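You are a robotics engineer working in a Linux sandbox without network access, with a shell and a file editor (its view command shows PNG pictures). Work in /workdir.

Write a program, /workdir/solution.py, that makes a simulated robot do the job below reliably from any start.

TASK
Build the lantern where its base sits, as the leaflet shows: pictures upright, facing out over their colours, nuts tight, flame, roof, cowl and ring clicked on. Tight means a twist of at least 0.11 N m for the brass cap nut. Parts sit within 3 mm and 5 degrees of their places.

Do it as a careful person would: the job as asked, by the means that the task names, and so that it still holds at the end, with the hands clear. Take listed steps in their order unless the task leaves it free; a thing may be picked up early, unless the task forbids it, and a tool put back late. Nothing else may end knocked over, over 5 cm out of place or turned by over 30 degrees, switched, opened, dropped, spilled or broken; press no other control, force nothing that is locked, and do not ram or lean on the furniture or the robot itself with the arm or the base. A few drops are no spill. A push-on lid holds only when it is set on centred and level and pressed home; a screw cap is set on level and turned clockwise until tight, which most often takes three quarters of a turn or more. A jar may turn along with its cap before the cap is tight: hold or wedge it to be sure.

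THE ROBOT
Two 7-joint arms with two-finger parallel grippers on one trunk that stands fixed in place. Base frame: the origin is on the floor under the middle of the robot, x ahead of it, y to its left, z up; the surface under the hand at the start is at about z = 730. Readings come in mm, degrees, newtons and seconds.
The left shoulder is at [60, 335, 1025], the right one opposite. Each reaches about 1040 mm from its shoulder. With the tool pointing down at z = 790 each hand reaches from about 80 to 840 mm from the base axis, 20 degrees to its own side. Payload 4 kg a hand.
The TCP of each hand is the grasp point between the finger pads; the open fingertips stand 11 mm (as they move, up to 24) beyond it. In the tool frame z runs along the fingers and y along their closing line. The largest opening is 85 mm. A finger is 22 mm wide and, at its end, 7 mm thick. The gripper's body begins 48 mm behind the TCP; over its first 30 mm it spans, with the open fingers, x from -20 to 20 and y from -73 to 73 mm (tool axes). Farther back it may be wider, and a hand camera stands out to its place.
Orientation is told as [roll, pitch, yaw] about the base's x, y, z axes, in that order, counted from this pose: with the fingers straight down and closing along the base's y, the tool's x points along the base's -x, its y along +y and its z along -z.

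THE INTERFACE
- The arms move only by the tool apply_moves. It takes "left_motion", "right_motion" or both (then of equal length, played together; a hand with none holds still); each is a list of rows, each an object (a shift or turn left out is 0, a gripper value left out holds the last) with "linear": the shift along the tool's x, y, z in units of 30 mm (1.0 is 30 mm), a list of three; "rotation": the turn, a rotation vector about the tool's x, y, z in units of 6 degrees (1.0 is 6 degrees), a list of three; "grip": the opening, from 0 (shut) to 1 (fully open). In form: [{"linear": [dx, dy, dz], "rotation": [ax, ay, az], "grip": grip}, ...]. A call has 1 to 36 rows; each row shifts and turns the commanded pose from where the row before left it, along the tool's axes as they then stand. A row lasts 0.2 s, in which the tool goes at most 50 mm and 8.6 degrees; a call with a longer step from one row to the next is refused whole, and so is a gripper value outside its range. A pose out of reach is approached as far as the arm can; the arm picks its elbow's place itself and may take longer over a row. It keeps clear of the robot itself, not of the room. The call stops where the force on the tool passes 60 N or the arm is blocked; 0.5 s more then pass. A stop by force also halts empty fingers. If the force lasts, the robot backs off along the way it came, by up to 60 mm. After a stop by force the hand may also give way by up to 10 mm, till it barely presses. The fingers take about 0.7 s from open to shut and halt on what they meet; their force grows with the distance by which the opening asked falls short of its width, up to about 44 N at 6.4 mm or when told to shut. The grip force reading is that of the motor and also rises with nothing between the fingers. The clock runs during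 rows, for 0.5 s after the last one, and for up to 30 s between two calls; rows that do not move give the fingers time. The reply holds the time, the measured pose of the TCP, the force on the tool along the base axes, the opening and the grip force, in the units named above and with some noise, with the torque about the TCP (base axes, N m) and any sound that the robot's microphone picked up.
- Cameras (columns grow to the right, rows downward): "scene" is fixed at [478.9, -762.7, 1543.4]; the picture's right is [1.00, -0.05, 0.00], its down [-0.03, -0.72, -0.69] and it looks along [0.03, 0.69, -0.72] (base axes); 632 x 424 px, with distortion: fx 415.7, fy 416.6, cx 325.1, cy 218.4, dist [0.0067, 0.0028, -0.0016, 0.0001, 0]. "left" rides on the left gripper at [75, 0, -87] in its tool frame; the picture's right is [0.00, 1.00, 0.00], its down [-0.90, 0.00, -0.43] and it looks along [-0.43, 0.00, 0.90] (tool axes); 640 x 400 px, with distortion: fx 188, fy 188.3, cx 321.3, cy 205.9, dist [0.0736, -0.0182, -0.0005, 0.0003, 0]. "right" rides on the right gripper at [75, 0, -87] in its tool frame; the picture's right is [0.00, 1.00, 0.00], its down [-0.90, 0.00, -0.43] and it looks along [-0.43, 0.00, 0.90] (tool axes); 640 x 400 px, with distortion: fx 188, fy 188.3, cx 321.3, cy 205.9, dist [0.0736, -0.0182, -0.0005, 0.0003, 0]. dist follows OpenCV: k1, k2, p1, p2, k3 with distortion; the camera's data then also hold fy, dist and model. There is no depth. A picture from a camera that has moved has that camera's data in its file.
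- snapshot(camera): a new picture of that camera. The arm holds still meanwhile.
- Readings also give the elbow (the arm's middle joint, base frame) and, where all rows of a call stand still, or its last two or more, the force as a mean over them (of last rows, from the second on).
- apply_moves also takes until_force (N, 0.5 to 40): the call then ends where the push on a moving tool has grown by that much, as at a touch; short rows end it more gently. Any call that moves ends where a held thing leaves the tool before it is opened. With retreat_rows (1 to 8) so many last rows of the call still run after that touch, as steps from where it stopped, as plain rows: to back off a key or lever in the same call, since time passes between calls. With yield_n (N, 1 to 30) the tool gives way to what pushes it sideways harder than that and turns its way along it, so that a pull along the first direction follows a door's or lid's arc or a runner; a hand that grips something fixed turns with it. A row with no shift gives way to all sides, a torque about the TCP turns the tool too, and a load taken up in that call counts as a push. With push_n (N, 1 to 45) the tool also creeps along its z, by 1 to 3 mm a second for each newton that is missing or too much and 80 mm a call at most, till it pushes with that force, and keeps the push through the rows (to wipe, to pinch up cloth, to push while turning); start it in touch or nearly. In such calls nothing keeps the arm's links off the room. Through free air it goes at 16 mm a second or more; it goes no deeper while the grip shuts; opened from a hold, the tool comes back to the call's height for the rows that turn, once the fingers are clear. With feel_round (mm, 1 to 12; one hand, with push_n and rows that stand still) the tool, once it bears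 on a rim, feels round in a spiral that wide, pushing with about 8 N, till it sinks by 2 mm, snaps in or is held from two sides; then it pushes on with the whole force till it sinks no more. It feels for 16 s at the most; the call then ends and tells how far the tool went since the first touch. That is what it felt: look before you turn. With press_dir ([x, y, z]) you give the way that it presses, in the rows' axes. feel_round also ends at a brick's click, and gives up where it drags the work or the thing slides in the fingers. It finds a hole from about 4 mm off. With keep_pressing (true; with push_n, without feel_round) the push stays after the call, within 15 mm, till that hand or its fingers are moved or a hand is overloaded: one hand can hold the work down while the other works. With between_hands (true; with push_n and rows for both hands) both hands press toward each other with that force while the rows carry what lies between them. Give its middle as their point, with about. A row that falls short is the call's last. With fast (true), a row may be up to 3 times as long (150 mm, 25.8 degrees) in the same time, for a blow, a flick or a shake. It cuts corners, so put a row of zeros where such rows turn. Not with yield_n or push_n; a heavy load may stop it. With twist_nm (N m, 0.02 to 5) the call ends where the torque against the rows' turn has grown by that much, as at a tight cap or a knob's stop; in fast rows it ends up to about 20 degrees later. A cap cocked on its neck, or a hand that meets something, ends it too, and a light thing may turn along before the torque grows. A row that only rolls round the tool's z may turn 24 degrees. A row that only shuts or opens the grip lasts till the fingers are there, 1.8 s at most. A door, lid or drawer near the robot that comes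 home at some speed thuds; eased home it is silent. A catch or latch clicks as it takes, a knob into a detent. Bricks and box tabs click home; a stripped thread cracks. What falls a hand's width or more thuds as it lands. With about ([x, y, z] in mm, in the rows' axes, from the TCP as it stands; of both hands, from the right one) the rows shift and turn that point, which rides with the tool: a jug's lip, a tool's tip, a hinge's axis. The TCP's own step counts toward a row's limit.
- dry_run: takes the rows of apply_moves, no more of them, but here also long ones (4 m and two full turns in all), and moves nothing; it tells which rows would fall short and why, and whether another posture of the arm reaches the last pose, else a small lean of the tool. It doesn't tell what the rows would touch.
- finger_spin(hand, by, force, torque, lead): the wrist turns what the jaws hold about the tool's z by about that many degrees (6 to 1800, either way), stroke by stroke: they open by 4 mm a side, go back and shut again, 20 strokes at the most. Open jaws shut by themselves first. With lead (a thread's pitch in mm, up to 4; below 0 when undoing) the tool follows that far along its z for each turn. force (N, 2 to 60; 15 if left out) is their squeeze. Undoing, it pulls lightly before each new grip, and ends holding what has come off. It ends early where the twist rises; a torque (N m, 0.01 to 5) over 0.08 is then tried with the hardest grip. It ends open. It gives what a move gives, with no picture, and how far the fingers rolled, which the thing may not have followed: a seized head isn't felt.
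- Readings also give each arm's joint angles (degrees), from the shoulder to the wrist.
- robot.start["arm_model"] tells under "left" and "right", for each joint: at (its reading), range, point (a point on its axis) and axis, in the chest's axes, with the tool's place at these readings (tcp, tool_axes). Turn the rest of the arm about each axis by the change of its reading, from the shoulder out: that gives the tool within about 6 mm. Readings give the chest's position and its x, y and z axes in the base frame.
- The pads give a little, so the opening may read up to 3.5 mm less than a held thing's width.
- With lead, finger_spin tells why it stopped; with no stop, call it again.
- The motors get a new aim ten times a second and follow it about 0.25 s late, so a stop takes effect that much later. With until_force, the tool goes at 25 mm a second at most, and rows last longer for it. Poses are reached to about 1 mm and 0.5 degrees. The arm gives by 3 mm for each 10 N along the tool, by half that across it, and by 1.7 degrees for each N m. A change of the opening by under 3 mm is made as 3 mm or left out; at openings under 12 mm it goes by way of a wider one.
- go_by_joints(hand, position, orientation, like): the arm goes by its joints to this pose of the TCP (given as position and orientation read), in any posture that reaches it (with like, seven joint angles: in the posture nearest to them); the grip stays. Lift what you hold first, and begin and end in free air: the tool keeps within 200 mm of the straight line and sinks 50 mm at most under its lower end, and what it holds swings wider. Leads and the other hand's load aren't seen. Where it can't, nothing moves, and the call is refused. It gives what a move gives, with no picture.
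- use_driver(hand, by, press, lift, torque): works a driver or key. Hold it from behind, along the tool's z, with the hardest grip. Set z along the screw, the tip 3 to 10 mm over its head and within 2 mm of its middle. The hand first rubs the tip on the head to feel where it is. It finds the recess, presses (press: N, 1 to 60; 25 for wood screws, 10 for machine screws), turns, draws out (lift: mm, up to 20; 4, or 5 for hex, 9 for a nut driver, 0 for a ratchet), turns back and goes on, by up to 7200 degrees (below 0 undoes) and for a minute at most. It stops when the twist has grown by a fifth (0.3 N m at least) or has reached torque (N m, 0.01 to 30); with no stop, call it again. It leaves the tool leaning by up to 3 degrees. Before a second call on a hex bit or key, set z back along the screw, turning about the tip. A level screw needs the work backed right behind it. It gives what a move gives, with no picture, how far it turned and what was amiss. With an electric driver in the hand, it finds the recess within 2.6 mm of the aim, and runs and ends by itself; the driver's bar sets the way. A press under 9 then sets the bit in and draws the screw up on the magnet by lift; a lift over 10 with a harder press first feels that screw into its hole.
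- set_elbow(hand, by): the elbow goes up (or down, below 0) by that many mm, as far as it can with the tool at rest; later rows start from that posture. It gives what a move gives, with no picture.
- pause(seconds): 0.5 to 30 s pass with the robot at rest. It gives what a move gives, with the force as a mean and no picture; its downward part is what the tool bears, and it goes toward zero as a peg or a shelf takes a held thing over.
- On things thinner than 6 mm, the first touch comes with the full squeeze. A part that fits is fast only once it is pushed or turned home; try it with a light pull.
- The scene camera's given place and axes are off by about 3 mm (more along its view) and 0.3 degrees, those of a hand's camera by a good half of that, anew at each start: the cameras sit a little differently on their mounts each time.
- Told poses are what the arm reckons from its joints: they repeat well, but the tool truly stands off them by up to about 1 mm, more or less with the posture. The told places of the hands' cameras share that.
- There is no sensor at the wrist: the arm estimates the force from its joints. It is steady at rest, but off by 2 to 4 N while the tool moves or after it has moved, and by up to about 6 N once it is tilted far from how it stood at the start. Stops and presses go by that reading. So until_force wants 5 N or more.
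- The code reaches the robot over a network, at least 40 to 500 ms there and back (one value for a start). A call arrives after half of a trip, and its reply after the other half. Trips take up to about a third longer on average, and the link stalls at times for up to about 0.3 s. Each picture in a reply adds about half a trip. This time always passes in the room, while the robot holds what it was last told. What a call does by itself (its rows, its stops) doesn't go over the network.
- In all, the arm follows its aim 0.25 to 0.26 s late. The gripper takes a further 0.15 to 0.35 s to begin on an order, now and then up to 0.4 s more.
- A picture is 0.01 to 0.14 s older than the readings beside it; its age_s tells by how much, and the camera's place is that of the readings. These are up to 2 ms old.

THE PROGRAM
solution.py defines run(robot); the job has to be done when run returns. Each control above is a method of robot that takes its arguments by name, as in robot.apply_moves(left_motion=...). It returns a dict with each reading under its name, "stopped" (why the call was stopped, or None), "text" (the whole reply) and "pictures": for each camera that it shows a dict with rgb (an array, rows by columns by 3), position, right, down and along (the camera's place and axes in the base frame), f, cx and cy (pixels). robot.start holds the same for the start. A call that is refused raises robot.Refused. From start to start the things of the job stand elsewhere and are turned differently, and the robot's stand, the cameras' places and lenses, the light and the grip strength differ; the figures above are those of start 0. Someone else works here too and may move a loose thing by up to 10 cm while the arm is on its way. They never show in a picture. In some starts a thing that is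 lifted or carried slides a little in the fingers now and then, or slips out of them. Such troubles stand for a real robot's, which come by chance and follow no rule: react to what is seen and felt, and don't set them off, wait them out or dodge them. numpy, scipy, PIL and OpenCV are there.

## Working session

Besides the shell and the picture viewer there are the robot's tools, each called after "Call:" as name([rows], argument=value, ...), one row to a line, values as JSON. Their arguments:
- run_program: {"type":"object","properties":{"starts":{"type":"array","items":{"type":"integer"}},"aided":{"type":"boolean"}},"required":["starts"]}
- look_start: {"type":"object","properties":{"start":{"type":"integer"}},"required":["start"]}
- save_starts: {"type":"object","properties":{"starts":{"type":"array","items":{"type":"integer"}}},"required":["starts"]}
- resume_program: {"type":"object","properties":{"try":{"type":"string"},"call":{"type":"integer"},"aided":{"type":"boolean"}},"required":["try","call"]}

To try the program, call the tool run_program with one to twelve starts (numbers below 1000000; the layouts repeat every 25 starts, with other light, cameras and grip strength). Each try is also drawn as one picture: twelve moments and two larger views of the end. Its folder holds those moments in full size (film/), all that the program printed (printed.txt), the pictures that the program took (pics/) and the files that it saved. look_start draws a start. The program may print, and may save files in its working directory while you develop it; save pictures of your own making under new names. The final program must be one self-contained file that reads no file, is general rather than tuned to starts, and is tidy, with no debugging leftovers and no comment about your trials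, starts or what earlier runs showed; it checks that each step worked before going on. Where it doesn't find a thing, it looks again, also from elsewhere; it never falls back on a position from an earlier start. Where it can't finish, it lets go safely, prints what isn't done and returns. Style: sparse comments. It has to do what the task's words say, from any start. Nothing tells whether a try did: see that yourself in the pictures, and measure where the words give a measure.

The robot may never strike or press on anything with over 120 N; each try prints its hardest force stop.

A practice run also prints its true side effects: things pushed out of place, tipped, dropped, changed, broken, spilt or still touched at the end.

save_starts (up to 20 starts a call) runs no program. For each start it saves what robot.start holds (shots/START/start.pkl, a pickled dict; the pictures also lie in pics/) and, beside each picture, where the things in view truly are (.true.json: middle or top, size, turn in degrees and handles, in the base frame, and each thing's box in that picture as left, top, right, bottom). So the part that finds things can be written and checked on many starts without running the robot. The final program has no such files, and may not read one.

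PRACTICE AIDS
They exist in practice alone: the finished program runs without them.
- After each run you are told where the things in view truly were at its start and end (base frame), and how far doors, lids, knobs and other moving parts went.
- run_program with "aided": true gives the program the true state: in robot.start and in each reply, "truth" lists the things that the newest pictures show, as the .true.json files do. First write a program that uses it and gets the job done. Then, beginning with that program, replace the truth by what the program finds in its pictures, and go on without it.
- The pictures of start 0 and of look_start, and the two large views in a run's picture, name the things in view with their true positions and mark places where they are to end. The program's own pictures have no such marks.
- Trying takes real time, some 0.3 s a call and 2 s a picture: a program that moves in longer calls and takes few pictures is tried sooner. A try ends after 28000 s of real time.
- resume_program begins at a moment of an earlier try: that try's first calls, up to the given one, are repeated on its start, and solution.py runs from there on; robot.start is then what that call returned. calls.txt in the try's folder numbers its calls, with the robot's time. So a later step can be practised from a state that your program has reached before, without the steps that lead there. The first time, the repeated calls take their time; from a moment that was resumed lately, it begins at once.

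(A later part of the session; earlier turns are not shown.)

```bash
cd /workdir && cat src/d_view.py src/e_find.py
```

```text
# ---------------------------------------------------------------- pictures

class View:
    """A picture and the place of its camera; a hand's calibration applies to all its pictures."""

    def __init__(self, picture, arm=None):
        self.rgb, self.arm = picture['rgb'].astype(np.float32), arm
        self.focal = np.array([picture['f'], picture.get('fy', picture['f'])])
        self.middle = np.array([picture['cx'], picture['cy']])
        self.distortion = picture.get('dist', np.zeros(5))
        self.told = shift(picture['position'])
        self.told[:3, :3] = np.transpose([picture['right'], picture['down'], picture['along']])
        self.offset = np.zeros(3)
        self.free = np.ones(self.rgb.shape[:2], np.float32)
        if arm:
            self.on_tool = inverse(arm.pose) @ shift(arm.bias) @ self.told
            self.free -= self.silhouette([Thing(finger_shape(round(arm.gap)), arm.pose)], 3)

    @property
    def pose(self):
        return shift(self.arm.bias + self.offset) @ self.told @ self.arm.mount if self.arm else self.told

    @property
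    def eye(self):
        return self.pose[:3, 3]

    def tint(self):
        """Logarithms of red over green, of green over blue and of green."""
        red, green, blue = cv2.split(np.log(cv2.GaussianBlur(self.rgb, (0, 0), 0.7) + 4))
        return np.dstack([red - green, green - blue, green])

    def project(self, points, pose=None):
        points = local(self.pose if pose is None else pose, points)
        x, y = np.moveaxis(points[..., :2] / np.maximum(points[..., 2:], 1.0), -1, 0)
        k1, k2, p1, p2, k3 = self.distortion
        r = np.minimum(x * x + y * y, 3.6)
        scale = 1 + r * (k1 + r * (k2 + r * k3)) + 2 * (p1 * np.clip(y, -2, 2) + p2 * np.clip(x, -2, 2))
        return np.stack([x * scale + p2 * r, y * scale + p1 * r], -1) * self.focal + self.middle

    def scale(self, point):
        """Pixels to a millimetre at a point."""
        return self.focal[0] / max(local(self.pose, point)[2], 30)

    def shows(self, points):
        return sample(self.free, self.project(points)) > 0.99

    def silhouette(self, things, grow):
        hulls = [self.project(carry(thing.pose, hull)) for thing in things for hull in thing.shape.hulls]
        return cv2.dilate(fill(hulls, self.rgb.shape[:2]), np.ones((2 * grow + 1,) * 2, np.uint8))


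def sample(image, pixels, method=cv2.INTER_LINEAR):
    grid = np.clip(pixels, -9, 9999).astype(np.float32).reshape(len(pixels), -1, 2)
    return cv2.remap(image, grid, None, method).reshape(pixels.shape[:-1] + image.shape[2:])


def fill(hulls, size):
    mask = np.zeros(size, np.float32)
    for hull in hulls:
        corners = np.round(np.clip(hull, -9999, 9999) * 8).astype(np.int32)
        cv2.fillConvexPoly(mask, cv2.convexHull(corners), 1.0, shift=3)
    return mask


def plane(low, high, step, height):
    """Grid of points on a level plane, with x along its rows."""
    x, y = np.meshgrid(*(np.arange(a, b + step / 2, step) for a, b in zip(low, high)))
    return np.stack([x, y, np.full(x.shape, float(height))], -1)


# ---------------------------------------------------------------- fitting edges

def steps(profiles):
    return norm(ndimage.gaussian_filter1d(profiles, 1.5, axis=1, order=1), axis=2) * 2


def ridges(profiles):
    return -ndimage.gaussian_filter1d(profiles.min(2), 2, axis=1, order=2) * 4


def search(view, pixels, tangents, reach, response):
    """Offset across each edge point to the likeliest edge within reach, and that edge's strength."""
    normals = tangents[:, ::-1] * (-1, 1)
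    offsets = np.arange(-np.ceil(reach) - 3, np.ceil(reach) + 3.1, 0.5)
    across = pixels[:, None] + offsets[:, None] * normals[:, None]
    strength = response(sum(sample(view.rgb, across + k * tangents[:, None], cv2.INTER_CUBIC) for k in (-1, 0, 1)) / 3)
    left, here, right = strength[:, :-2], strength[:, 1:-1], strength[:, 2:]
    found = offsets[1:-1] + 0.25 * (left - right) / np.minimum(left - 2 * here + right, -1e-6)
    peaks = np.where((here >= left) & (here > right) & (here > 2.5) & (np.abs(found) <= reach), here, 0)
    best = np.arange(len(pixels)), np.argmax(np.sqrt(peaks) / (1 + (found / reach) ** 2), axis=1)
    return normals, np.where(peaks[best] > 0, found[best], 0), peaks[best]


def solve_edges(tracks, spread, reaches, trust):
    """Parameters that lay the tracked edges on those pictured, and how well the pictures bear them out.

    A track holds a view, points, tangents, a response, the pixels to a millimetre
    and a function from the parameters and points to pixels.
    """
    values, prior = np.zeros(len(spread)), np.diag(np.square(1 / np.asarray(spread, float)))
    support = [0.0]
    for reach in reaches:
        hessian, gradient, support = prior.copy(), -prior @ values, []
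        for view, points, tangents, response, scale, project in tracks:
            pixels, span = project(values, points), max(1.5, reach * scale)
            along = unit(project(values, points + 0.1 * tangents) - pixels)
            normals, misses, strengths = search(view, pixels, along, span, response)
            slopes = np.transpose([np.sum((project(values + step, points) - pixels) * normals, 1) / 0.01
                                   for step in 0.01 * np.eye(len(values))])
            clear = strengths / (strengths + 4)
            weights = clear / (1 + (3.5 * misses / span) ** 2) * trust / max(len(points), 40)
            hessian += slopes.T @ (slopes * weights[:, None])
            gradient += slopes.T @ (misses * weights)
            support += list(clear / (1 + (misses / max(0.6, 0.4 * scale)) ** 2))
        values += np.linalg.solve(hessian, gradient)
    return values, np.sum(support) / (len(support) + 10)


def unscreened(view, points, screens):
    shown = view.shows(points)
    for screen in screens:
        shown[shown] = ~screen.hides(view.eye, points[shown], 0.3)
    return shown


def visible_edges(view, shape, pose, others=()):
    eye = local(pose, view.eye)
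    points, tangents = shape.contour(eye)
    shown = unscreened(view, carry(pose, points), others) & (shape.distance(points) > -0.2)
    shown[shown] = ~shape.hides(eye, points[shown], -0.15)
    return points[shown], tangents[shown]


def fit(shape, pose, views, spread, reach=3.0, frame=None, others=()):
    """Refines a pose by the shape's edges; `spread` is its doubt along and about the axes of `frame`."""
    frame = shift(carry(pose, shape.centre)) if frame is None else frame
    start = inverse(frame) @ pose

    def moved(values):
        return frame @ nudge(values) @ start

    tracks = []
    for view in views:
        points, tangents = visible_edges(view, shape, pose, others)
        if len(points) > 5:
            tracks.append((view, points, tangents, steps, view.scale(carry(pose, points.mean(0))),
                           lambda values, points, view=view: view.project(carry(moved(values), points))))
    values, support = solve_edges(tracks, spread, np.geomspace(reach, 0.8, 7), 100)
    return moved(values), support


def calibrate(views, site):
    """Mount error of a hand's camera and the base's pose as that hand finds it."""
    on_tool = np.mean([view.on_tool for view in views], 0)

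    def placed(values):
        return shift(values[6:9]) @ site @ turn(values[9] * Z)

    tracks = []
    for view in views:
        tracks.append((view, *PAD_EDGES, steps, 1.2,
                       lambda values, points, view=view: view.project(points, on_tool @ nudge(values[:6]))))
        for (points, tangents), response in (BASE_BORDERS, ridges), (BASE_EDGES, steps):
            shown = view.shows(carry(site, points))
            if shown.any():
                tracks.append((view, points[shown], tangents[shown], response, view.scale(site[:3, 3]),
                               lambda values, points, view=view:
                               view.project(carry(placed(values), points), view.told @ nudge(values[:6]))))
    spread, reaches = [2, 2, 3, 0.2, 0.2, 0.2, 9, 9, 9, 5], [7, 6, 6, 5, 5, 4, 3, 2, 1, 1, 1]
    values, support = solve_edges(tracks, spread, reaches, 100)
    return nudge(values[:6]), placed(values), support


# ---------------------------------------------------------------- finding things

def ramp(values, low, high):
    return np.clip((values - low) / (high - low), 0, 1)


def likeness(colour, tint):
    """How much each pixel looks like a colour, from its tint against the board's grey."""
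    red, yellow, light = np.moveaxis(tint, -1, 0)
    return {'brass': lambda: ramp(yellow, 0.3, 0.6) * ramp(yellow - 1.3 * red, 0, 0.15),
            'copper': lambda: ramp(red, 0.3, 0.45) * ramp(yellow, 0.1, 0.3) * ramp(1.5 * red - yellow, 0, 0.15),
            'cream': lambda: (2 * ramp(yellow + 0.3 * red + 0.15 * np.clip(light, -0.5, 0.2), 0, 0.2)
                              * ramp(-yellow, -0.55, -0.35)),
            'wood': lambda: ramp(yellow, 0.15, 0.3) * ramp(red, 0.1, 0.2),
            'teal': lambda: ramp(-red, 0.15, 0.4) * ramp(-np.abs(yellow), -0.35, -0.2),
            'blue': lambda: ramp(-yellow, 0.1, 0.35) * ramp(-red, -0.3, -0.1),
            'magenta': lambda: ramp(red, 0.2, 0.5) * ramp(-yellow, 0, 0.25),
            'green': lambda: ramp(-red, 0.05, 0.25) * ramp(yellow, 0.15, 0.35),
            'orange': lambda: ramp(red, 0.15, 0.35) * ramp(yellow, 0.45, 0.7)}[colour]().astype(np.float32)


def correlate(image, template):
    return cv2.matchTemplate(image, template, cv2.TM_CCORR)


def peak(scores):
    return np.unravel_index(np.argmax(scores), scores.shape)


def find_base(views, height):
    """Rough pose of the base from the four coloured marks round its teal top, or None."""
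    step, best = 3.0, (0.4, None)
    grid = plane((300, -650), (1000, 650), step, height)
    around = plane((-84, -84), (84, 84), step, 0)
    for view in views:
        tint, seen = sample(view.tint, view.project(grid)), view.shows(grid)
        if seen.sum() < 2000:
            continue
        tint -= np.median(tint[seen], 0)
        layers = [likeness(colour, tint) * seen for colour in MARKS + ('teal',)]
        for yaw in range(0, 360, 3):
            areas = [(np.abs(local(turn(yaw * Z) @ quarter, around) - 66 * X) < (5, 30, 1)).all(2) for quarter in QUARTERS]
            areas.append(norm(around, axis=2) < 56)
            scores = sum(correlate(layer, np.float32(area / area.sum())) for layer, area in zip(layers, areas)) / 5
            scores *= 1 if view.arm else 0.7
            if scores.max() > best[0]:
                best = scores.max(), shift(grid[peak(scores)] + (84, 84, 0)) @ turn(yaw * Z)
    return best[1]


class Patch:
    """A view laid flat on a level grid, without the pixels that known things explain."""

    def __init__(self, view, grid, known):
        self.view, self.grid, self.step = view, grid, grid[0, 1, 0] - grid[0, 0, 0]
        pixels = view.project(grid)
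        self.tint = sample(view.tint, pixels) - np.float32(view.arm.grey)
        self.valid = np.float32(sample(view.free * (1 - view.silhouette(known, 1)), pixels) > 0.99)
        along_y, along_x = np.gradient(cv2.GaussianBlur(self.tint, (0, 0), 0.8) * np.float32((2, 2.5, 1)), axis=(0, 1))
        xx, xy, yy = (np.sum(a * b, 2) for a, b in [(along_x, along_x), (along_x, along_y), (along_y, along_y)])
        power = xx + yy
        self.grain = np.dstack([xx - yy, 2 * xy]) * (self.valid / (cv2.dilate(power, None) + 0.0006))[..., None]

    def flatten(self, points):
        eye, origin = self.view.eye, self.grid[0, 0]
        flat = eye + (points - eye) * (origin[2] - eye[2]) / np.minimum(points[:, 2:] - eye[2], -1)
        return (flat - origin)[:, :2] / self.step

    def contrast(self, colour, inside, band):
        """For each shift: the colour inside an outline less that round it, and the share of it in sight."""
        layer = likeness(colour, self.tint) * self.valid
        shares = [correlate(self.valid, area / (area.sum() + 1)) for area in (inside, band)]
        means = [correlate(layer, area / (area.sum() + 1)) / (share + 0.02) for area, share in zip((inside, band), shares)]
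        share = np.maximum(shares[0] * shares[1], 0)
        return np.tanh(means[0] - means[1]) * share, share

    def match(self, kind, pose, play):
        """How well the part at this pose explains the patch, for each shift by up to `play` cells."""
        size = np.subtract(self.valid.shape, 2 * play)
        whole, inside = (fill([self.flatten(carry(pose, hull)) - play for hull in shape.hulls], size)
                         for shape in (kind, kind.coloured))
        contrast, share = self.contrast(kind.colour, inside, cv2.dilate(whole, None, iterations=3) - whole)
        points, tangents = visible_edges(self.view, kind, pose)
        cells = self.flatten(carry(pose, points))
        x, y = unit(self.flatten(carry(pose, points + tangents)) - cells).T
        columns, rows = np.clip(np.round(cells - play), 0, size[::-1] - 1).astype(int).T
        template = np.zeros((*size, 2), np.float32)
        template[rows, columns] = np.c_[y * y - x * x, -2 * x * y]
        edges = correlate(self.grain, template) / (norm(template, axis=2).sum() + 15)
        return contrast + 2 * edges * np.sqrt(share), share


def disc(radius, size):
    return np.float32(norm(plane((-size, -size), (size, size), 1, 0), axis=2) <= radius)


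def pooled(results):
    scores, shares = np.sum(results, 0)
    return scores / (shares + 0.25)


class Scene:
    """What is known to stand where."""

    def __init__(self, site):
        self.site = site
        self.jig = [Thing(shape, site) for shape in JIG]
        self.parts = leaflet(site)
        self.depth = BOARD_HIGH[0] + 10

    def known(self, without=None, near=None, within=0):
        things = self.jig + [part for part in self.parts if part is not without and part.pose is not None]
        return [t for t in things if near is None or norm(t.centre - near) < within + t.shape.radius]

    def floor(self, points, grow=0):
        flat = local(self.site, points)[..., :2]
        on_board = ((flat > BOARD_LOW - grow) & (flat < BOARD_HIGH + grow)).all(-1)
        on_base = (np.abs(flat) < 74).all(-1)
        return self.site[2, 3] + np.select([on_base, on_board], [0, BOARD], TABLE)

    def laid(self, kind, attitude, spot, floor=None):
        """Pose of a part with its middle over the spot, lowered till it touches."""
        pose = shift(spot) @ attitude @ shift(-kind.centre)
        points = carry(pose, kind.points)
        return shift(np.max((self.floor(points) if floor is None else floor) - points[:, 2]) * Z) @ pose

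    def sightings(self, kind, views, count):
        """Spots where the views agree on a blob of the part's colour and size."""
        step, found = 3.0, []
        low, high = self.site[:2, 3] + (-290, -620), self.site[:2, 3] + (260, 500)
        radius = kind.solids[0].hulls[0][:, 1].max() / step
        size = int(radius) + 7
        inside, band = disc(0.8 * radius, size), disc(size, size) - disc(1.2 * radius + 1, size)
        for height in TABLE, BOARD:
            grid = plane(low, high, step, self.site[2, 3] + height + min(kind.width / 2, 12))
            scores = pooled([Patch(view, grid, self.known()).contrast(kind.colour, inside, band) for view in views])
            tops = (scores == cv2.dilate(scores, np.ones((7, 7)))) & (scores > 0.12)
            found += zip(scores[tops], grid[size:-size, size:-size][tops])
        spots = []
        for _, spot in sorted(found, key=lambda sighting: -sighting[0]):
            if all(norm((spot - other)[:2]) > 15 for other in spots):
                spots.append(spot)
        return spots[:count]

    def recognise(self, part, views, spot, play=16, thorough=False):
        """Best score and pose for the part lying about at the spot; if thorough, it may lean on something."""
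        kind, step = part.shape, 0.8 if part.shape is NUT else 1.3
        floors, play = set(self.floor(circle(kind.radius + 3, spot)[0])), int(play / step)
        spot = np.array([*spot[:2], self.floor(spot) + min(kind.width / 2, kind.centre[2])])
        half = step * (play + int(1.7 * kind.radius / step) + 6)
        known = self.known(part, spot, 250)
        patches = [Patch(view, plane(spot[:2] - half, spot[:2] + half, step, spot[2]), known) for view in views]
        stances = list(itertools.product(kind.tilts, floors)) + [(tilt, None) for tilt in range(22, 170, 22) if thorough]
        guesses = []
        for tilt, floor in stances:
            tried = []
            for yaw in range(0, 360 if tilt % 180 else 360 // kind.folds, 15 if floor else 24):
                pose = self.laid(kind, turn(yaw * Z) @ turn(tilt * X), spot, floor)
                scores = pooled([patch.match(kind, pose, play) for patch in patches])
                row, column = np.subtract(peak(scores), play)
                tried.append((scores.max(), bool(floor), shift(step * column, step * row, 0) @ pose))
            guesses += [b for a, b, c in zip(tried[-1:] + tried, tried, tried[1:] + tried) if b[0] >= max(a[0], c[0])]
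        results = []
        for _, resting, pose in sorted(guesses, key=lambda guess: -guess[0] - 0.15 * guess[1])[:10 if thorough else 4]:
            for steady in {resting, len(floors) == 1 and not thorough}:
                spread = (3, 3, 0.4, 0.7, 0.7, 10) if steady else (3, 3, 3, 10, 10, 10)
                refined = pose
                for reach in (3, 1.5) if steady else (4, 3, 1.5):
                    refined, support = fit(kind, refined, views, spread, reach, others=known)
                score = pooled([patch.match(kind, refined, 1) for patch in patches]).max()
                overturned = refined[2, 2] < -0.7 and kind in (CUP, BODY)
                results.append((score / 4 + support / 2 + 0.03 * steady - 0.15 * overturned, refined))
        return max(results, key=lambda result: result[0])

    def clearest(self, views, spot, count):
        probes, known = circle(14, spot, 9)[0], self.known(None, spot, 250)

        def worth(view):
            unhidden = view.shows(probes) & (sample(view.silhouette(known, 0), view.project(probes)) < 0.5)
            return np.mean(unhidden) ** 2 / norm(view.eye - spot)
        return sorted(views, key=worth)[-count:]

    def discover(self, parts, views):
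        """Gives the parts, all of one kind and unplaced, the likeliest poses that the views offer."""
        kind, results = parts[0].shape, []

        def free(spot, poses):
            return all(norm((carry(pose, kind.centre) - spot)[:2]) > kind.radius + 3 for pose in poses)

        for spot in self.sightings(kind, views, len(parts) + 7):
            certain = [pose for score, pose in results if score > 0.6]
            if len(certain) < len(parts) and free(spot, certain):
                results.append(self.recognise(parts[0], self.clearest(views, spot, 3), spot))
        chosen = []
        for score, pose in sorted(results, key=lambda result: -result[0]):
            if score > 0.42 and free(carry(pose, kind.centre), chosen):
                chosen.append(pose)
        for part, pose in zip(parts, chosen):
            part.pose = pose
            self.depth = max(self.depth, local(self.site, part.centre)[0] + kind.radius + 20)

    def sort_panels(self, views):
        """Tells by their colours which panel stands in which rack, and which way it faces."""
        panels = [part for part in self.parts if part.mark]
        screens = [Thing(PANEL, rack) for rack in RACKS]
        face = carry(turn(90 * X), plane((-42, 24), (42, 112), 4, -1.8).reshape(-1, 3))
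        evidence = {}
        for (index, rack), flip in itertools.product(enumerate(RACKS), QUARTERS[::2]):
            points, tints = carry(self.site @ rack @ flip, face), [np.zeros((200, 3))]
            for view in views:
                eye, flat = local(self.site, view.eye), local(self.site, points)
                if unit(local(rack @ flip, eye) - PANEL.centre)[1] > 0.2:
                    shown = view.shows(points) & ~np.any([screen.hides(eye, flat, -0.1) for screen in screens], 0)
                    tints.append(sample(view.tint, view.project(points))[shown] - view.arm.grey)
            for panel in panels:
                amount = likeness(panel.mark, np.vstack(tints)).mean()
                if amount >= evidence.get((panel, index), (0,))[0]:
                    evidence[panel, index] = amount, self.site @ rack @ flip
        order = max(itertools.permutations(range(4)), key=lambda order: sum(evidence[k][0] for k in zip(panels, order)))
        for panel, index in zip(panels, order):
            amount, pose = evidence[panel, index]
            panel.pose = pose if amount > 0.02 else None

    def anchor(self, view, mates, screens):
        """Takes the arm's small error out of a view, by the base, its rods and the mates."""
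        screens = [thing for thing in screens if thing.shape is not BASE]
        edges = []
        for (points, tangents), response in (BASE_BORDERS, ridges), (BASE_EDGES, steps):
            shown = unscreened(view, carry(self.site, points), screens)
            edges.append((self.site, points[shown], tangents[shown], response))
        for thing in mates + [thing for thing in self.jig if thing.shape in RODS]:
            others = [screen for screen in screens if screen is not thing]
            edges.append((thing.pose, *visible_edges(view, thing.shape, thing.pose, others), steps))
        tracks = [(view, carry(pose, points), tangents @ pose[:3, :3].T, response, view.scale(carry(pose, points.mean(0))),
                   lambda values, points: view.project(points - values))
                  for pose, points, tangents, response in edges if len(points) > 5]
        view.offset = solve_edges(tracks, [0.6] * 3, [2.5, 2, 1.5, 1, 1], 60)[0]
```

```bash
cd /workdir && cat src/f_arm.py src/g_plan.py
```

```text
# ---------------------------------------------------------------- an arm

UPPER_ARM, FOREARM, WRIST = 420.8, 314.4, 309.5


class Mishap(Exception):
    """A step went wrong in a way that another try may mend."""


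class Slipped(Mishap):
    pass


def tool_pose(position, yaw, lean=0):
    """Fingers down with the camera looking along `yaw`; a positive lean brings the camera on top."""
    return shift(position) @ turn(yaw * Z) @ turn(lean * Y) @ DOWN


def raised(pose, height):
    return shift(height * Z) @ pose


def straight(a, b, step=48.0, arc=8.4):
    """Poses from a, left out, to b."""
    count = max(1, int(np.ceil(np.divide(apart(a, b), (step, arc)).max())))
    move, spin = b[:3, 3] - a[:3, 3], rotation_vector(inverse(a) @ b)
    return [shift(move * k / count) @ a @ turn(spin * k / count) for k in range(1, count + 1)]


class Arm:
    def __init__(self, robot, side):
        self.robot, self.side, self.reply = robot, side, robot.start
        in_chest = self.reply['arm_model'][side]['point'][1]
        self.shoulder = np.dot(in_chest, self.reply['chest axes']) + self.reply['chest position']
        self.sign = np.sign(in_chest[1])
        self.bias, self.mount, self.grey = np.zeros(3), np.eye(4), np.zeros(3)
        self.aim = self.pose
        self.part = self.hold = self.width = None

    @property
    def pose(self):
        pose = shift(self.reply[self.side + '_position'] + self.bias)
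        pose[:3, :3] = Rotation.from_euler('xyz', self.reply[self.side + '_orientation'], degrees=True).as_matrix()
        return pose @ DOWN

    @property
    def gap(self):
        return float(np.clip(self.reply[self.side + '_finger_gap'], 0, FULL_GAP))

    @property
    def hand(self):
        return Thing(hand_shape(round(self.gap)), self.pose)

    @property
    def rest(self):
        return tool_pose(self.shoulder + (360, 110 * self.sign, -25), 180, 10)

    def wrist(self, pose):
        return pose[:3, 3] - WRIST * pose[:3, 2]

    def posture(self, pose):
        """Stretch of the arm, bend of the wrist and roll of the hand, with the elbow up."""
        way = self.wrist(pose) - self.shoulder
        stretch, along = norm(way), unit(way)
        share = min((UPPER_ARM ** 2 - FOREARM ** 2 + stretch ** 2) / (2 * stretch), UPPER_ARM)
        elbow = share * along + np.sqrt(UPPER_ARM ** 2 - share ** 2) * unit(Z - along * along[2])
        forearm = unit(way - elbow) @ pose[:3, :3]
        return stretch, np.degrees(np.arccos(forearm[2])), bearing(forearm)

    def strain(self, pose):
        """Small in mid-range, 1 at the limit of the arm's joints."""
        return np.max(np.abs(np.subtract(self.posture(pose), (515, 66, 0))) / (216, 45, 156)) ** 8

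    def eased(self, pose):
        """The pose, leaning towards the shoulder as far as it must to be in reach."""
        for _ in range(25):
            stretch, bend, _ = self.posture(pose)
            if stretch < 731 and bend < 112:
                break
            pose = pose @ turn(2 * unit(swing(Z, local(pose, 2 * pose[:3, 3] - self.shoulder))))
        return pose

    def sweep(self, a, b):
        """Poses from a, left out, to b, rolling the way that the wrist can."""
        ends = []
        for pose in a, b:
            lean = swing(-Z, pose[:3, 2])
            yaw = bearing(-(turn(-lean) @ pose)[:3, 0])
            expected = self.posture(pose)[2] + bearing(self.wrist(pose) - self.shoulder) + 180
            ends.append(np.r_[pose[:3, 3], lean, expected + (yaw - expected + 180) % 360 - 180])
        change = ends[1] - ends[0]
        count = int(max(norm(change[:3]) / 45, (norm(change[3:6]) + abs(change[6])) / 8.3)) + 1
        return [self.eased(shift(v[:3]) @ turn(v[3:6]) @ turn(v[6] * Z) @ DOWN)
                for v in np.linspace(*ends, count + 1)[1:]]

    def call(self, control, **arguments):
        try:
            self.reply = getattr(self.robot, control)(**arguments)
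        except self.robot.Refused as refusal:
            raise Mishap(f'the robot refused a move: {refusal}')
        stopped = self.reply['stopped'] or ''
        if stopped or 'push_n' in arguments or control != 'apply_moves':
            self.aim = self.pose
        if self.part:
            self.part.pose = self.pose @ self.hold
            if 'left the tool' in stopped or self.gap < 0.5 * self.width:
                part, self.part = self.part, None
                raise Slipped(f'the {part.name} slipped out')
        return stopped

    def send(self, rows, **options):
        return self.call('apply_moves', **{self.side + '_motion': rows}, **options)

    def follow(self, poses, gap=None, step=48.0, arc=8.4, **options):
        """Moves through the poses; tells whether one of the options stopped it early."""
        path = [self.aim]
        for pose in poses:
            path += straight(path[-1], pose, step, arc)
        for first in range(0, len(path) - 1, 36):
            piece = path[first:first + 37]
            rows = [{'linear': list(local(a, b[:3, 3]) / 30), 'rotation': list(rotation_vector(inverse(a) @ b) / 6)}
                    for a, b in zip(piece, piece[1:])]
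            if gap is not None:
                rows[0]['grip'] = min(gap / FULL_GAP, 1.0)
            stopped = self.send(rows, **options)
            if stopped and ('until_force' in options or 'twist_nm' in options):
                return True
            if stopped or np.greater(apart(self.pose, piece[-1]), (12, 8)).any():
                self.aim = self.pose
                raise Mishap(f'the {self.side} arm was held up')
            self.aim = piece[-1]
        return False

    def settle(self, pose, point=(0, 0, 20), within=0.3):
        """Corrects the hand till a point that rides with it is where this pose would have it."""
        for _ in range(4):
            if norm(carry(self.pose, point) - carry(pose, point)) < within and apart(self.pose, pose)[1] < 0.4:
                break
            self.aim = self.pose
            self.follow([pose, pose])
        self.aim = pose

    def feel(self, pose, step, force=7):
        """Goes straight to the pose unless something bears against the hand; tells whether it got there."""
        while True:
            before = self.pose
            if not self.follow([pose], step=step, until_force=force):
                return True
            if apart(before, self.pose)[0] < 1.2:
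                return False
            step = min(step, 1.5) if apart(self.pose, pose)[0] < 30 else step

    def press(self, force, rows=5, **options):
        self.send([{}] * rows, push_n=force, press_dir=list(-self.pose[2, :3]), **options)

    def set_gap(self, gap):
        self.send([{'grip': min(gap / FULL_GAP, 1.0)}])

    def heard(self, sound):
        return any('heard' in row and sound in row for row in self.reply['text'].splitlines())

    def unfold(self, pose):
        """Goes to the pose with the elbow up, the posture that all plans count on."""
        heading, roll = bearing(self.wrist(pose) - self.shoulder), self.posture(pose)[2]
        self.call('go_by_joints', hand=self.side, position=list(pose[:3, 3] - self.bias),
                  orientation=list(Rotation.from_matrix((pose @ DOWN)[:3, :3]).as_euler('xyz', degrees=True)),
                  like=[-heading * self.sign, 30, 0, 80, 0, 70, -roll * self.sign])

    def look(self):
        return View(self.robot.snapshot(camera=self.side)['pictures'][self.side], self)


# ---------------------------------------------------------------- planning

ROOMY = 14.0
PITCHES = [sign * pitch for pitch in (0, 10, 20, 30, 37, 45, *range(60, 180, 15)) for sign in (-1, 1)][1:]
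BOARD_RIM = join(outline([(x, y, BOARD) for x, y in [BOARD_LOW, (BOARD_LOW[0], BOARD_HIGH[1]), BOARD_HIGH,
                                                     (BOARD_HIGH[0], BOARD_LOW[1]), BOARD_LOW]], 5))[0]
LEAFLET_ZONE = carry(turn(-68 * Y), plane((0, -400), (320, 400), 16, 0).reshape(-1, 3)) + TABLE * Z


class Space:
    """Tells how much room a shape has among things."""

    def __init__(self, scene, things):
        self.scene, self.things = scene, things
        self.points = np.vstack([carry(thing.pose, thing.shape.points) for thing in things]
                                + [carry(scene.site, BOARD_RIM), carry(scene.site, LEAFLET_ZONE + scene.depth * X)])

    def room(self, shape, pose, over_floor=0):
        points = local(pose, self.points)
        near = points[(np.abs(points - shape.centre) < shape.corners.max(0) - shape.centre + 25).all(1)]
        corners = carry(pose, shape.corners)
        return min(shape.distance(near).min() if len(near) else 25, 25,
                   np.min(corners[:, 2] - self.scene.floor(corners)) + over_floor)

    def passage(self, gap, poses):
        """Least room for a hand at these poses; its fingertips may come close to the floor."""
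        least = np.inf
        for pose in poses:
            least = min(least, self.room(hand_shape(round(gap)), pose, 5))
            if least < 1:
                break
        return least

    def route(self, arm, goal, gap):
        """A path that rises, crosses and sinks to the goal with room to spare."""
        riders = [(hand_shape(round(g)), np.eye(4)) for g in {round(arm.gap), round(gap)}]
        riders += [(arm.part.shape, arm.hold)] if arm.part else []

        def least_room(start, poses, enough):
            least = np.inf
            for a, b in zip([start] + poses, poses):
                for pose in straight(a, b, 16):
                    least = min([least] + [self.room(shape, pose @ at) for shape, at in riders])
                    if least < enough:
                        return least
            return least

        start, best = arm.aim, (0.5, None)
        heights = np.array([start[2, 3], goal[2, 3]])
        for pull, extra in itertools.product((0, 120), (None, 0, 25, 50, 80, 110, 150, 190, 240)):
            lifts = (0, 0) if extra is None else heights.max() + extra - heights
            first, last = (arm.eased(raised(pose, lift)) for pose, lift in zip((start, goal), lifts))
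            across = arm.sweep(first, last)
            if pull:
                middle = shift(-pull * X) @ across[len(across) // 2]
                across = arm.sweep(first, middle) + arm.sweep(middle, last)
            room = least_room(first, across, best[0])
            if room > best[0] and min(least_room(start, [first], 0), least_room(goal, [last], 0)) > 0:
                best = room, [first] * bool(lifts[0]) + across + [goal]
                if room >= ROOMY:
                    break
        if best[1] is None:
            raise Mishap(f'the {arm.side} hand has no clear way')
        return best[1]

    def viewpoint(self, arm, targets, through, distance, slant, unlike=(), allowed=lambda pose: True):
        """A pose from which the hand's camera sees the targets, at about this slant and unlike other sight lines."""
        middle, options = np.mean(targets, 0), []
        for yaw, lean, inward, far in itertools.product(range(0, 360, 30), (-20, 0, 20, 40, 60, 75), (2, 22), (1, 1.3, 1.7)):
            pose = tool_pose(0 * Z, yaw, lean)
            sight = carry(pose @ turn(-inward * Y), Z)
            eye = middle - far * distance * sight
            pose = shift(eye - carry(pose, CAMERA_AT)) @ pose
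            if arm.strain(pose) < 1 and allowed(pose):
                cost = arm.strain(pose) + 3 * far + abs(angle(sight, -Z) - slant) / 20 + apart(arm.aim, pose)[1] / 120
                cost += sum(3 * (sight @ unit(other)) ** 4 for other in unlike)
                options.append((cost, pose, eye))
        best = np.inf, None
        for cost, pose, eye in sorted(options, key=lambda option: option[0]):
            if cost < best[0] and self.room(hand_shape(FULL_GAP), pose) > ROOMY + 4:
                cost += 8 * np.any([thing.hides(eye, targets, 0) for thing in self.things if thing not in through], 0).mean()
                best = min(best, (cost, pose), key=lambda option: option[0])
        return best[1]


@functools.lru_cache(None)
def grips(kind, pinch, stance, pitch):
    """Tool poses on the part that leave the fingers free to shut, the longest line of contact first."""
    attitude = pinch.stances[stance] @ tool_pose(np.mean(pinch.span) * Z, 0, pitch)
    across, depth, _ = plane((-21, -15), (21, 27), 1, 0).reshape(-1, 3).T[..., None]
    tip = fingertip(pinch.width)
    x, _, z = np.outer(attitude[2, :3], spaced(*pinch.span, 1) - np.mean(pinch.span))
    margins = np.minimum(11 - np.abs(x - across), 16 - np.abs(depth - z - 16))
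    worth = np.sum(0.8 * ramp(margins, 0, 4) + 0.2 * ramp(margins, 4, 11), 1)
    order = np.argsort(-worth)[:np.sum(worth > 3)]
    across, depth, worth = across[order], depth[order], worth[order]
    x, y, z = local(attitude, kind.points).T
    beside = np.abs(np.abs(y) - pinch.width / 2 - 12.2) < 10
    fouled = ((np.abs(x[beside] - across) < 13) & (z[beside] < depth + 2)).any(1)
    fouled |= ((np.abs(x - across) < 20) & (z < depth - tip - 44)).any(1)
    poses = np.tile(attitude, (len(worth), 1, 1))
    poses[:, :3, 3] = carry(attitude, np.c_[across, 0 * across, depth - tip])
    return poses[~fouled], worth[~fouled]


def cramp(room):
    return np.inf if room < 1 else (max(6 - room, 0) / 3) ** 2


def backed(pose, distance):
    return pose @ shift(-distance * Z)


def effort(arm, tool, lift):
    """Cost of working at a tool pose and leaving it, endless where the arm cannot."""
    strain = max(arm.strain(pose) for pose in (tool, backed(tool, 25), raised(tool, lift)))
    crossing = max(-arm.sign * arm.wrist(tool)[1], 0)
    return strain + (angle(tool[:3, 2], -Z) / 60) ** 2 + 3 * tool[2, 1] ** 2 + crossing / 150 if strain < 1 else np.inf


class Transfer:
    """One way to take a part and bring it to a goal."""

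    def __init__(self, arm, grip, width, cost):
        self.arm, self.grip, self.width, self.cost = arm, grip, width, cost
        self.opening = self.goal = None


def possible_grips(scene, arms, part, clear):
    pinch = part.shape.pinch if part.pose[2, 2] > 0.7 else part.shape.pinch_lying
    sides = np.outer((-1, 1), pinch.width / 2 + np.array([0, 13])).flat
    tips = np.array(list(itertools.product((-11, 11), sides, [fingertip(pinch.width)], [1]))).T
    for spin, stance, pitch in itertools.product(pinch.spins, range(len(pinch.stances)), PITCHES):
        rough = backed(part.pose @ spin @ pinch.stances[stance] @ tool_pose(np.mean(pinch.span) * Z, 0, pitch), 15)
        able = [arm for arm in arms if abs(rough[2, 1]) < 0.55 and rough[2, 2] < -0.4 and arm.strain(rough) < 2]
        if able:
            poses, worth = grips(part.shape, pinch, stance, pitch)
            on_part = np.swapaxes(spin @ poses @ tips, 1, 2)[..., :3]
            corners = carry(part.pose, on_part)
            room = np.minimum(corners[..., 2] - scene.floor(corners, 2), clear(on_part, rough[:3, 2] @ part.pose[:3, :3]))
            for index, arm in itertools.product(np.flatnonzero(room.min(1) > 1.4)[:1], able):
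                grip = spin @ poses[index]
                lever = norm(pinch.stances[stance][:2, 3])
                yield Transfer(arm, grip, pinch.width, 12 / worth[index] + lever / 25 + effort(arm, part.pose @ grip, 25))


def plan_transfer(arms, part, goals, space, sunk=0, entry=0):
    """The easiest transfer of the part to one of the goals, lowered by `entry` to end `sunk` deep; or None."""
    def clear_at_goal(points, approach):
        if goals[0][2, 2] > 0.9:
            return points[..., 2] - sunk
        return part.shape.width / 2 - points[..., :2] @ unit(approach[:2])

    best, goals = None, np.array(goals)
    for transfer in sorted(possible_grips(space.scene, arms, part, clear_at_goal), key=lambda option: option.cost):
        arm, tool, bound = transfer.arm, part.pose @ transfer.grip, best.cost if best else 12
        if transfer.cost >= bound:
            break
        ends = goals @ transfer.grip
        level = np.flatnonzero((ends[:, 2, 2] < -0.4) & (np.abs(ends[:, 2, 1]) < 0.14))
        options = sorted((effort(arm, ends[k], entry + 15) + abs(arm.posture(ends[k])[2] - arm.posture(tool)[2]) / 500, k)
                         for k in level)
        if not options or transfer.cost + options[0][0] >= bound:
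            continue
        way = [tool] + [arm.eased(pose) for d in (15, 30, 50) for pose in (backed(tool, d), raised(tool, d))]
        cramped, transfer.opening = min((cramp(space.passage(transfer.width + spare, way)) + cost, transfer.width + spare)
                                        for spare, cost in [(18, 0), (9, 0.5)])
        transfer.cost, taking = bound, transfer.cost + cramped
        for cost, k in options:
            if taking + cost < transfer.cost:
                way = [backed(ends[k], d) for d in (0, 15, 35)] + [raised(ends[k], d) for d in np.arange(10, entry + 30, 15)]
                cost += taking + cramp(space.passage(transfer.width + 10, way)) / 4
                if cost < transfer.cost:
                    transfer.cost, transfer.goal, best = cost, goals[k], transfer
    return best


def free_spots(space, near):
    """A few open places on the board, the handiest first."""
    grid = carry(space.scene.site, plane(BOARD_LOW + 50, (20, BOARD_HIGH[1] - 50), 10, BOARD).reshape(-1, 3))
    room = cKDTree(space.points[:, :2]).query(grid[:, :2])[0]
    spots = []
    for index in np.argsort(norm(grid - near, axis=1) / 15 - np.minimum(room, 75)):
        if len(spots) < 3 and room[index] > 40 and all(norm(grid[index] - spot) > 70 for spot in spots):
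            spots.append(grid[index])
    return spots


def plan_detour(arms, part, space):
    """A transfer to an open place: upright if that can be had, or else lying crosswise, which is easy to stand up."""
    kind, spots = part.shape, free_spots(space, part.centre)
    upright = [turn(yaw * Z) for yaw in range(0, 360, 20)]
    crosswise = [turn(yaw * Z) @ turn(tilt * X) @ repeat for yaw in (-25, 0, 25, 155, 180, 205)
                 for tilt in kind.tilts[1:2] for repeat in kind.repeats]
    for attitudes in filter(None, (upright, crosswise)):
        goals = [space.scene.laid(kind, attitude, spot) for spot in spots for attitude in attitudes]
        transfer = plan_transfer(arms, part, goals, space)
        if transfer:
            return transfer
    return None
```

```bash
cd /workdir && cat src/h_build.py
```

```text
# ---------------------------------------------------------------- building

TABLE_HEIGHT = 730.0
# Places of the left hand over the base, with yaw and lean; the right hand mirrors them.
CALIBRATION_TOUR = [((-10, 70, 180), 90, 10), ((-85, 10, 180), 180, 0), ((-20, 0, 180), 180, 25), ((-20, -40, 180), 270, -25)]
SURVEY_TOURS = {'left': [((-190, 110, 180), 90, 0), ((-200, 260, 180), 90, 10), ((-100, 400, 180), 120, 15),
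                         ((60, 240, 190), 180, 30), ((80, 60, 190), 180, 35)],
                'right': [((80, -130, 180), 180, 35), ((30, -450, 160), 180, 20), ((-130, -450, 160), 180, 10),
                          ((-190, -300, 160), 270, 0), ((-190, -130, 170), 270, 0)]}
SEARCH_ORDER = (FRAME, ROOF, POST, CUP, COWL, BATTERY, FLAME, BODY, RING, NUT)
RETRY_OFFSETS = [(0, 0), (0, 0), (0, 0.7), (0, -0.7), (1, 0), (-1, 0), (0, 1.4), (0, -1.4)]


class Builder:
    def __init__(self, robot):
        self.robot = robot
        self.arms = [Arm(robot, 'left'), Arm(robot, 'right')]
        self.scene = None

    def other(self, arm):
        return self.arms[arm is self.arms[0]]

    def space(self, arm):
        return Space(self.scene, self.scene.known(arm.part) + [self.other(arm).hand])

    def move(self, arm, goal, gap=None):
        arm.follow(self.space(arm).route(arm, goal, gap or arm.gap), gap)

    def park(self, arm):
        if apart(arm.aim, arm.rest)[0] > 20:
            self.move(arm, arm.rest)

    def look_from(self, arm, pose):
        self.move(arm, arm.eased(pose), FULL_GAP)
        return arm.look()

    # ------------------------------------------------------------ looking

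    def find_site(self):
        for ahead, aside in (420, -120), (340, 40), (520, -60):
            for arm in self.arms:
                arm.unfold(tool_pose(arm.shoulder + (ahead, aside * arm.sign, -10), 180, 15))
            views = [arm.look() for arm in self.arms]
            site = find_base(views, TABLE_HEIGHT - TABLE)
            if site is not None:
                return site
        raise Mishap('the base is not in sight')

    def calibrate(self, arm):
        self.park(self.other(arm))
        for rise in 0, 15, 30:
            middle = self.scene.site[:3, 3] + rise * Z
            views = [self.look_from(arm, tool_pose(middle + np.multiply(place, (1, arm.sign, 1)), yaw * arm.sign, lean))
                     for place, yaw, lean in CALIBRATION_TOUR]
            guesses = [self.scene.site, find_base(views[1:3], self.scene.site[2, 3])]
            arm.mount, site, support = max((calibrate(views, guess) for guess in guesses if guess is not None),
                                           key=lambda result: result[2])
            if support > 0.55:
                board = carry(site, plane(BOARD_LOW, BOARD_HIGH, 10, BOARD))
                arm.grey = np.median(np.vstack([sample(v.tint, v.project(board))[v.shows(board)] for v in views]), 0)
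                return site, views
        raise Mishap(f'the {arm.side} camera does not make out the base')

    def tour(self, arm, offset=0):
        self.park(self.other(arm))
        return [self.look_from(arm, tool_pose(carry(self.scene.site, place) + offset, yaw, lean))
                for place, yaw, lean in SURVEY_TOURS[arm.side]]

    def survey(self):
        """Finds the base, calibrates both cameras on it and finds the parts."""
        self.scene, views, sites = Scene(self.find_site()), [], []
        for arm in self.arms:
            site, seen = self.calibrate(arm)
            sites.append(site)
            views += seen + self.tour(arm)
        site = shift(np.mean(sites, 0)[:3, 3]) @ turn(bearing(np.mean(sites, 0)[:3, 0]) * Z)
        for arm, own in zip(self.arms, sites):
            arm.bias = site[:3, 3] - own[:3, 3]
            arm.aim = arm.pose
        self.scene = Scene(site)
        self.scene.sort_panels(views)
        self.discover(views)

    def discover(self, views):
        for kind in SEARCH_ORDER:
            missing = [part for part in self.scene.parts if part.shape is kind and part.pose is None]
            if missing:
                self.scene.discover(missing, views)

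    def search(self, part):
        for offset in (0, 0, 0), (50, 60, -20), (-30, -70, -10):
            views = []
            for arm in self.arms:
                views += self.tour(arm, offset)
                views += [self.look_from(arm, tool_pose(carry(self.scene.site, (x, 50 * arm.sign, 210)) + offset, 180, lean))
                          for x, lean in [(-190, 10), (20, 30)]]
            self.discover(views)
            if part.pose is not None:
                return
        raise Mishap(f'the {part.name} is not in sight')

    def inspect(self, part):
        """Close pictures of a part from different sides."""
        targets, views = circle(0.6 * part.shape.radius, part.centre, 99)[0], []
        for arm in sorted(self.arms, key=lambda arm: norm(arm.shoulder - part.centre)):
            for slant in (45, 45, 10)[:3 - len(views)]:
                self.park(self.other(arm))
                pose = self.space(arm).viewpoint(arm, targets, [part], 100 + part.shape.radius, slant,
                                                 [part.centre - view.eye for view in views])
                if pose is not None:
                    views.append(self.look_from(arm, pose))
        return views

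    def locate(self, part):
        """Makes sure of a loose part's pose, searching for it if it is not where it was."""
        for _ in range(3):
            if part.pose is None:
                self.search(part)
            views, spot = self.inspect(part), part.centre
            score, pose = self.scene.recognise(part, views, spot)
            if score < 0.62:
                score, pose = self.scene.recognise(part, views, spot, thorough=True)
            part.pose = pose if score > 0.45 else None
            if part.pose is not None:
                return
            self.scene.discover([part], views)
        raise Mishap(f'the {part.name} cannot be made out')

    def sight(self, arm, helper):
        """Measures the held part and its mates in the same pictures; returns its seat as the mates truly stand."""
        part, views = arm.part, [hand.look() for hand in (arm, helper) if hand]
        things = self.scene.known(None, part.seat[:3, 3], 200) + [Thing(finger_shape(round(arm.gap)), arm.pose)]
        for view in views:
            self.scene.anchor(view, part.mates, things)
        for mate in part.mates:
            mate.pose = fit(mate.shape, mate.seat, views, (0.8, 0.8, 0.4, 0.5, 0.5, 2.5), 2.5,
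                            others=[thing for thing in things if thing is not mate])[0]
        tool, others = shift(views[0].offset) @ arm.pose, [thing for thing in things if thing is not part]
        pads = backed(tool, 10 - fingertip(arm.gap))
        pose, support = fit(part.shape, tool @ arm.hold, views, (1.5, 0.3, 1.5, 0.2, 3, 0.3), 4, pads, others)
        arm.hold = inverse(arm.pose) @ pose
        return true_seat(part)

    # ------------------------------------------------------------ handling

    def plan(self, part, things=None):
        space = Space(self.scene, things or self.scene.known(part))
        goals = [part.seat @ repeat for repeat in part.shape.repeats]
        return plan_transfer(self.arms, part, goals, space, part.sunk, part.entry) if part.pose[2, 2] > 0.8 or part.shape is NUT else None

    def pick(self, part, transfer):
        arm, kind = transfer.arm, part.shape
        self.park(self.other(arm))
        ready = arm.eased(backed(part.pose @ transfer.grip, 50))
        self.move(arm, ready, transfer.opening)
        pose, support = fit(kind, part.pose, [arm.look()], (2, 2, 0.2, 0.5, 0.5, 3), 3.5,
                            others=self.scene.known(part, part.centre, 150))
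        if support < 0.2:
            raise Mishap(f'the {part.name} has moved')
        part.pose, part.origin, tool = pose, pose, pose @ transfer.grip
        arm.follow([backed(tool, 35)])
        if arm.feel(backed(tool, 4), 8):
            arm.settle(tool, within=0.5)
            arm.set_gap(0)
        if abs(arm.gap - transfer.width) > min(2.5, transfer.width / 2):
            arm.set_gap(transfer.opening)
            arm.follow([ready], step=15)
            raise Mishap(f'the fingers missed the {part.name}')
        missed = local(arm.pose, tool[:3, 3]) * (1, 0, 1)
        arm.part, arm.hold, arm.width = part, shift(missed) @ inverse(transfer.grip), transfer.width
        arm.follow([raised(tool, 25), arm.eased(raised(tool, 45))], step=12)

    def release(self, arm):
        arm.part = None
        arm.set_gap(arm.width + 10)
        arm.follow([backed(arm.aim, 20), arm.eased(backed(arm.aim, 38))], step=12)

    def put_down(self, arm, goal):
        tool = goal @ inverse(arm.hold)
        self.move(arm, arm.eased(raised(tool, 25)))
        arm.feel(raised(tool, 4), 5)
        arm.feel(raised(tool, -0.5), 1)
        self.release(arm)

    def post_helper(self, arm):
        """Brings the free hand's camera to where it sees the held part meet its mates from the side."""
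        helper, part = self.other(arm), arm.part
        mouth = raised(part.seat, part.entry + 3)
        ends = carry(mouth, [(x, 0, z) for x in (-1, 1) for z in (0, 10)] * np.array([part.shape.corners[:, 0].max(), 1, 1]))
        lowered = Thing(arm.hand.shape, part.seat @ inverse(arm.hold))
        space = Space(self.scene, self.scene.known() + [arm.hand, lowered])
        pose = space.viewpoint(helper, ends, [part, lowered], 130, 60, [mouth[:3, 3] - carry(arm.pose, CAMERA_AT), arm.pose[:3, 0]],
                               lambda pose: helper.sign * (helper.wrist(pose) - arm.wrist(arm.pose))[1] > 200)
        if pose is None:
            return None
        helper.follow(space.route(helper, pose, FULL_GAP), FULL_GAP)
        return helper

    def lower(self, arm, seat):
        """Slides the held part down to its seat; returns how far above that it stops."""
        part = arm.part
        mouth = max(part.entry - 17, 0)
        for height, step in (mouth, 1.2), (min(mouth, 10), 5), (-1.5, 1.5):
            proud = part.pose[2, 3] - seat[2, 3]
            if proud > height + 1 and not arm.feel(raised(arm.aim, height - proud), step):
                break
        return part.pose[2, 3] - seat[2, 3]

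    def insert(self, arm):
        part = arm.part

        def over(seat, height):
            return raised(seat, part.entry + height) @ inverse(arm.hold)

        seat = true_seat(part)
        self.move(arm, over(seat, 15))
        helper = self.post_helper(arm)
        for offset in RETRY_OFFSETS:
            arm.feel(over(seat, 5), 5)
            seat = self.sight(arm, helper)
            aimed = over(seat @ shift(*offset, 0), 2)
            arm.follow([raised(aimed, 2), aimed])
            arm.settle(aimed, arm.hold[:3, 3])
            proud = self.lower(arm, seat)
            if proud > 2.5 and part.shape is not PANEL:
                arm.press(8, 2, feel_round=3)
                proud = self.lower(arm, seat)
            if part.clicks and proud < 5:
                for force in 15, 25, 35, 45:
                    arm.press(force, 10)
                    if arm.heard('click'):
                        break
                proud = part.pose[2, 3] - seat[2, 3]
            if proud < 2.5:
                self.release(arm)
                part.pose, part.placed = part.seat, True
                return
            arm.follow([raised(arm.aim, part.entry + 5 - proud)], step=8)
        raise Mishap(f'the {part.name} does not go in')

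    def tighten(self, nut):
        options = []
        for arm, lean in itertools.product(self.arms, (0, 6, 10, 14, 18)):
            heading = bearing(nut.seat[:3, 3] - arm.shoulder) + 180
            foot = nut.seat[:3, 3] + (2.2 + 11 * np.sin(np.radians(lean)) - THREAD) * Z
            middle = backed(tool_pose(foot, heading, lean), fingertip(NUT.width))
            half = 0
            while half < 140 and all(arm.strain(about(nut.seat, s * (half + 10)) @ raised(middle, 2)) < 1.1 for s in (-1, 1)):
                half += 10
            options.append((half - 2 * lean, half, arm, middle))
        _, half, arm, middle = max(options, key=lambda option: option[0])
        self.park(self.other(arm))
        stroke = [about(nut.seat, a) @ middle for a in np.linspace(half, -half, int(np.ceil(2 * half / 23)) + 1)]
        self.move(arm, arm.eased(raised(stroke[0], 40)), NUT.width + 10)
        arm.feel(stroke[0], 5)
        for _ in range(30):
            arm.settle(stroke[0], within=0.4)
            arm.set_gap(NUT.width - 3)
            arm.follow([raised(stroke[0], -0.6)])
            stopped = arm.follow([raised(pose, -0.8) for pose in stroke[1:]], arc=24, fast=True, twist_nm=0.1)
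            if stopped:
                for _ in range(8):
                    arm.send([{}] * 4)
                    if arm.follow([about(nut.seat, -6) @ arm.aim], arc=1, twist_nm=0.16):
                        break
                arm.send([{}] * 4)
            arm.set_gap(NUT.width + 8)
            arm.send([{}] * 4)
            if stopped:
                break
            arm.follow(stroke[-2::-1], arc=24, fast=True)
        nut.pose = raised(nut.seat, -THREAD)
        arm.follow([arm.eased(raised(arm.aim, 35))], step=12)

    def recover(self):
        """Puts back what a hand still holds and brings both hands clear."""
        for arm in sorted(self.arms, key=lambda arm: arm.part is not None):
            arm.aim = arm.pose
            if arm.part:
                arm.feel(arm.eased(raised(arm.aim, 15)), 5)
                self.put_down(arm, arm.part.origin)
            self.park(arm)

    def set_aside(self, part):
        transfer = plan_detour(self.arms, part, Space(self.scene, self.scene.known(part)))
        if not transfer:
            raise Mishap(f'the {part.name} cannot be reached')
        self.pick(part, transfer)
        self.put_down(transfer.arm, transfer.goal)

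    def clear_ahead(self, part):
        """Moves a part out while it can be had, if the lantern would hem it in by the time it is due."""
        index = self.scene.parts.index(part)
        built = [Thing(earlier.shape, earlier.seat) for earlier in self.scene.parts[:index]]
        things = self.scene.jig + built + [later for later in self.scene.parts[index + 1:] if later.pose is not None]
        if part.pose is not None and apart(part.pose, self.scene.site)[0] < 220:
            transfer = self.plan(part, things) or plan_detour(self.arms, part, Space(self.scene, things))
            if not transfer or transfer.cost > 6:
                self.locate(part)
                if plan_detour(self.arms, part, Space(self.scene, self.scene.known(part))):
                    self.set_aside(part)

    def install(self, part):
        while not part.placed:
            if part.origin is not None or part.pose is None or part.shape not in (POST, PANEL, FRAME):
                self.locate(part)
            part.origin, transfer = part.pose, self.plan(part)
            if transfer:
                part.seat = transfer.goal
                self.pick(part, transfer)
                self.insert(transfer.arm)
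            elif part.detours < 6:
                part.detours += 1
                self.set_aside(part)
            else:
                raise Mishap(f'the {part.name} offers no grip')
        if part.shape is NUT:
            self.tighten(part)
        part.done = True

    def persist(self, step, part, tries=5):
        for attempt in range(tries):
            try:
                if attempt:
                    self.recover()
                return step(part)
            except Mishap as mishap:
                print(f'Trouble: {mishap}.')
        raise Mishap(f'the {part.name} could not be fitted')

    def build(self):
        self.survey()
        for part in self.scene.parts:
            if part.shape in (NUT, ROOF, COWL, RING):
                self.persist(self.clear_ahead, part)
        for part in self.scene.parts:
            self.persist(self.install, part)
        for arm in self.arms:
            self.park(arm)


def about(pose, degrees):
    return pose @ turn(degrees * Z) @ inverse(pose)


def true_seat(part):
    """The part's seat, moved as its mates stand off theirs where it meets them."""
    if not part.mates:
        return part.seat
    mouth = raised(part.seat, part.entry)
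    nominal = np.array([np.clip(local(mouth, mate.seat[:3, 3]), -46, 46) * X for mate in part.mates])
    actual = np.array([carry(inverse(mouth) @ mate.pose @ inverse(mate.seat) @ mouth, point)
                       for mate, point in zip(part.mates, nominal)])
    skew = np.degrees(actual[:, 1] @ nominal[:, 0] / (nominal[:, 0] @ nominal[:, 0] + 1))
    return part.seat @ shift(*actual.mean(0)[:2], 0) @ turn(skew * Z)


def run(robot):
    builder = Builder(robot)
    try:
        builder.build()
    except Mishap as mishap:
        print('Stopped:', mishap)
```

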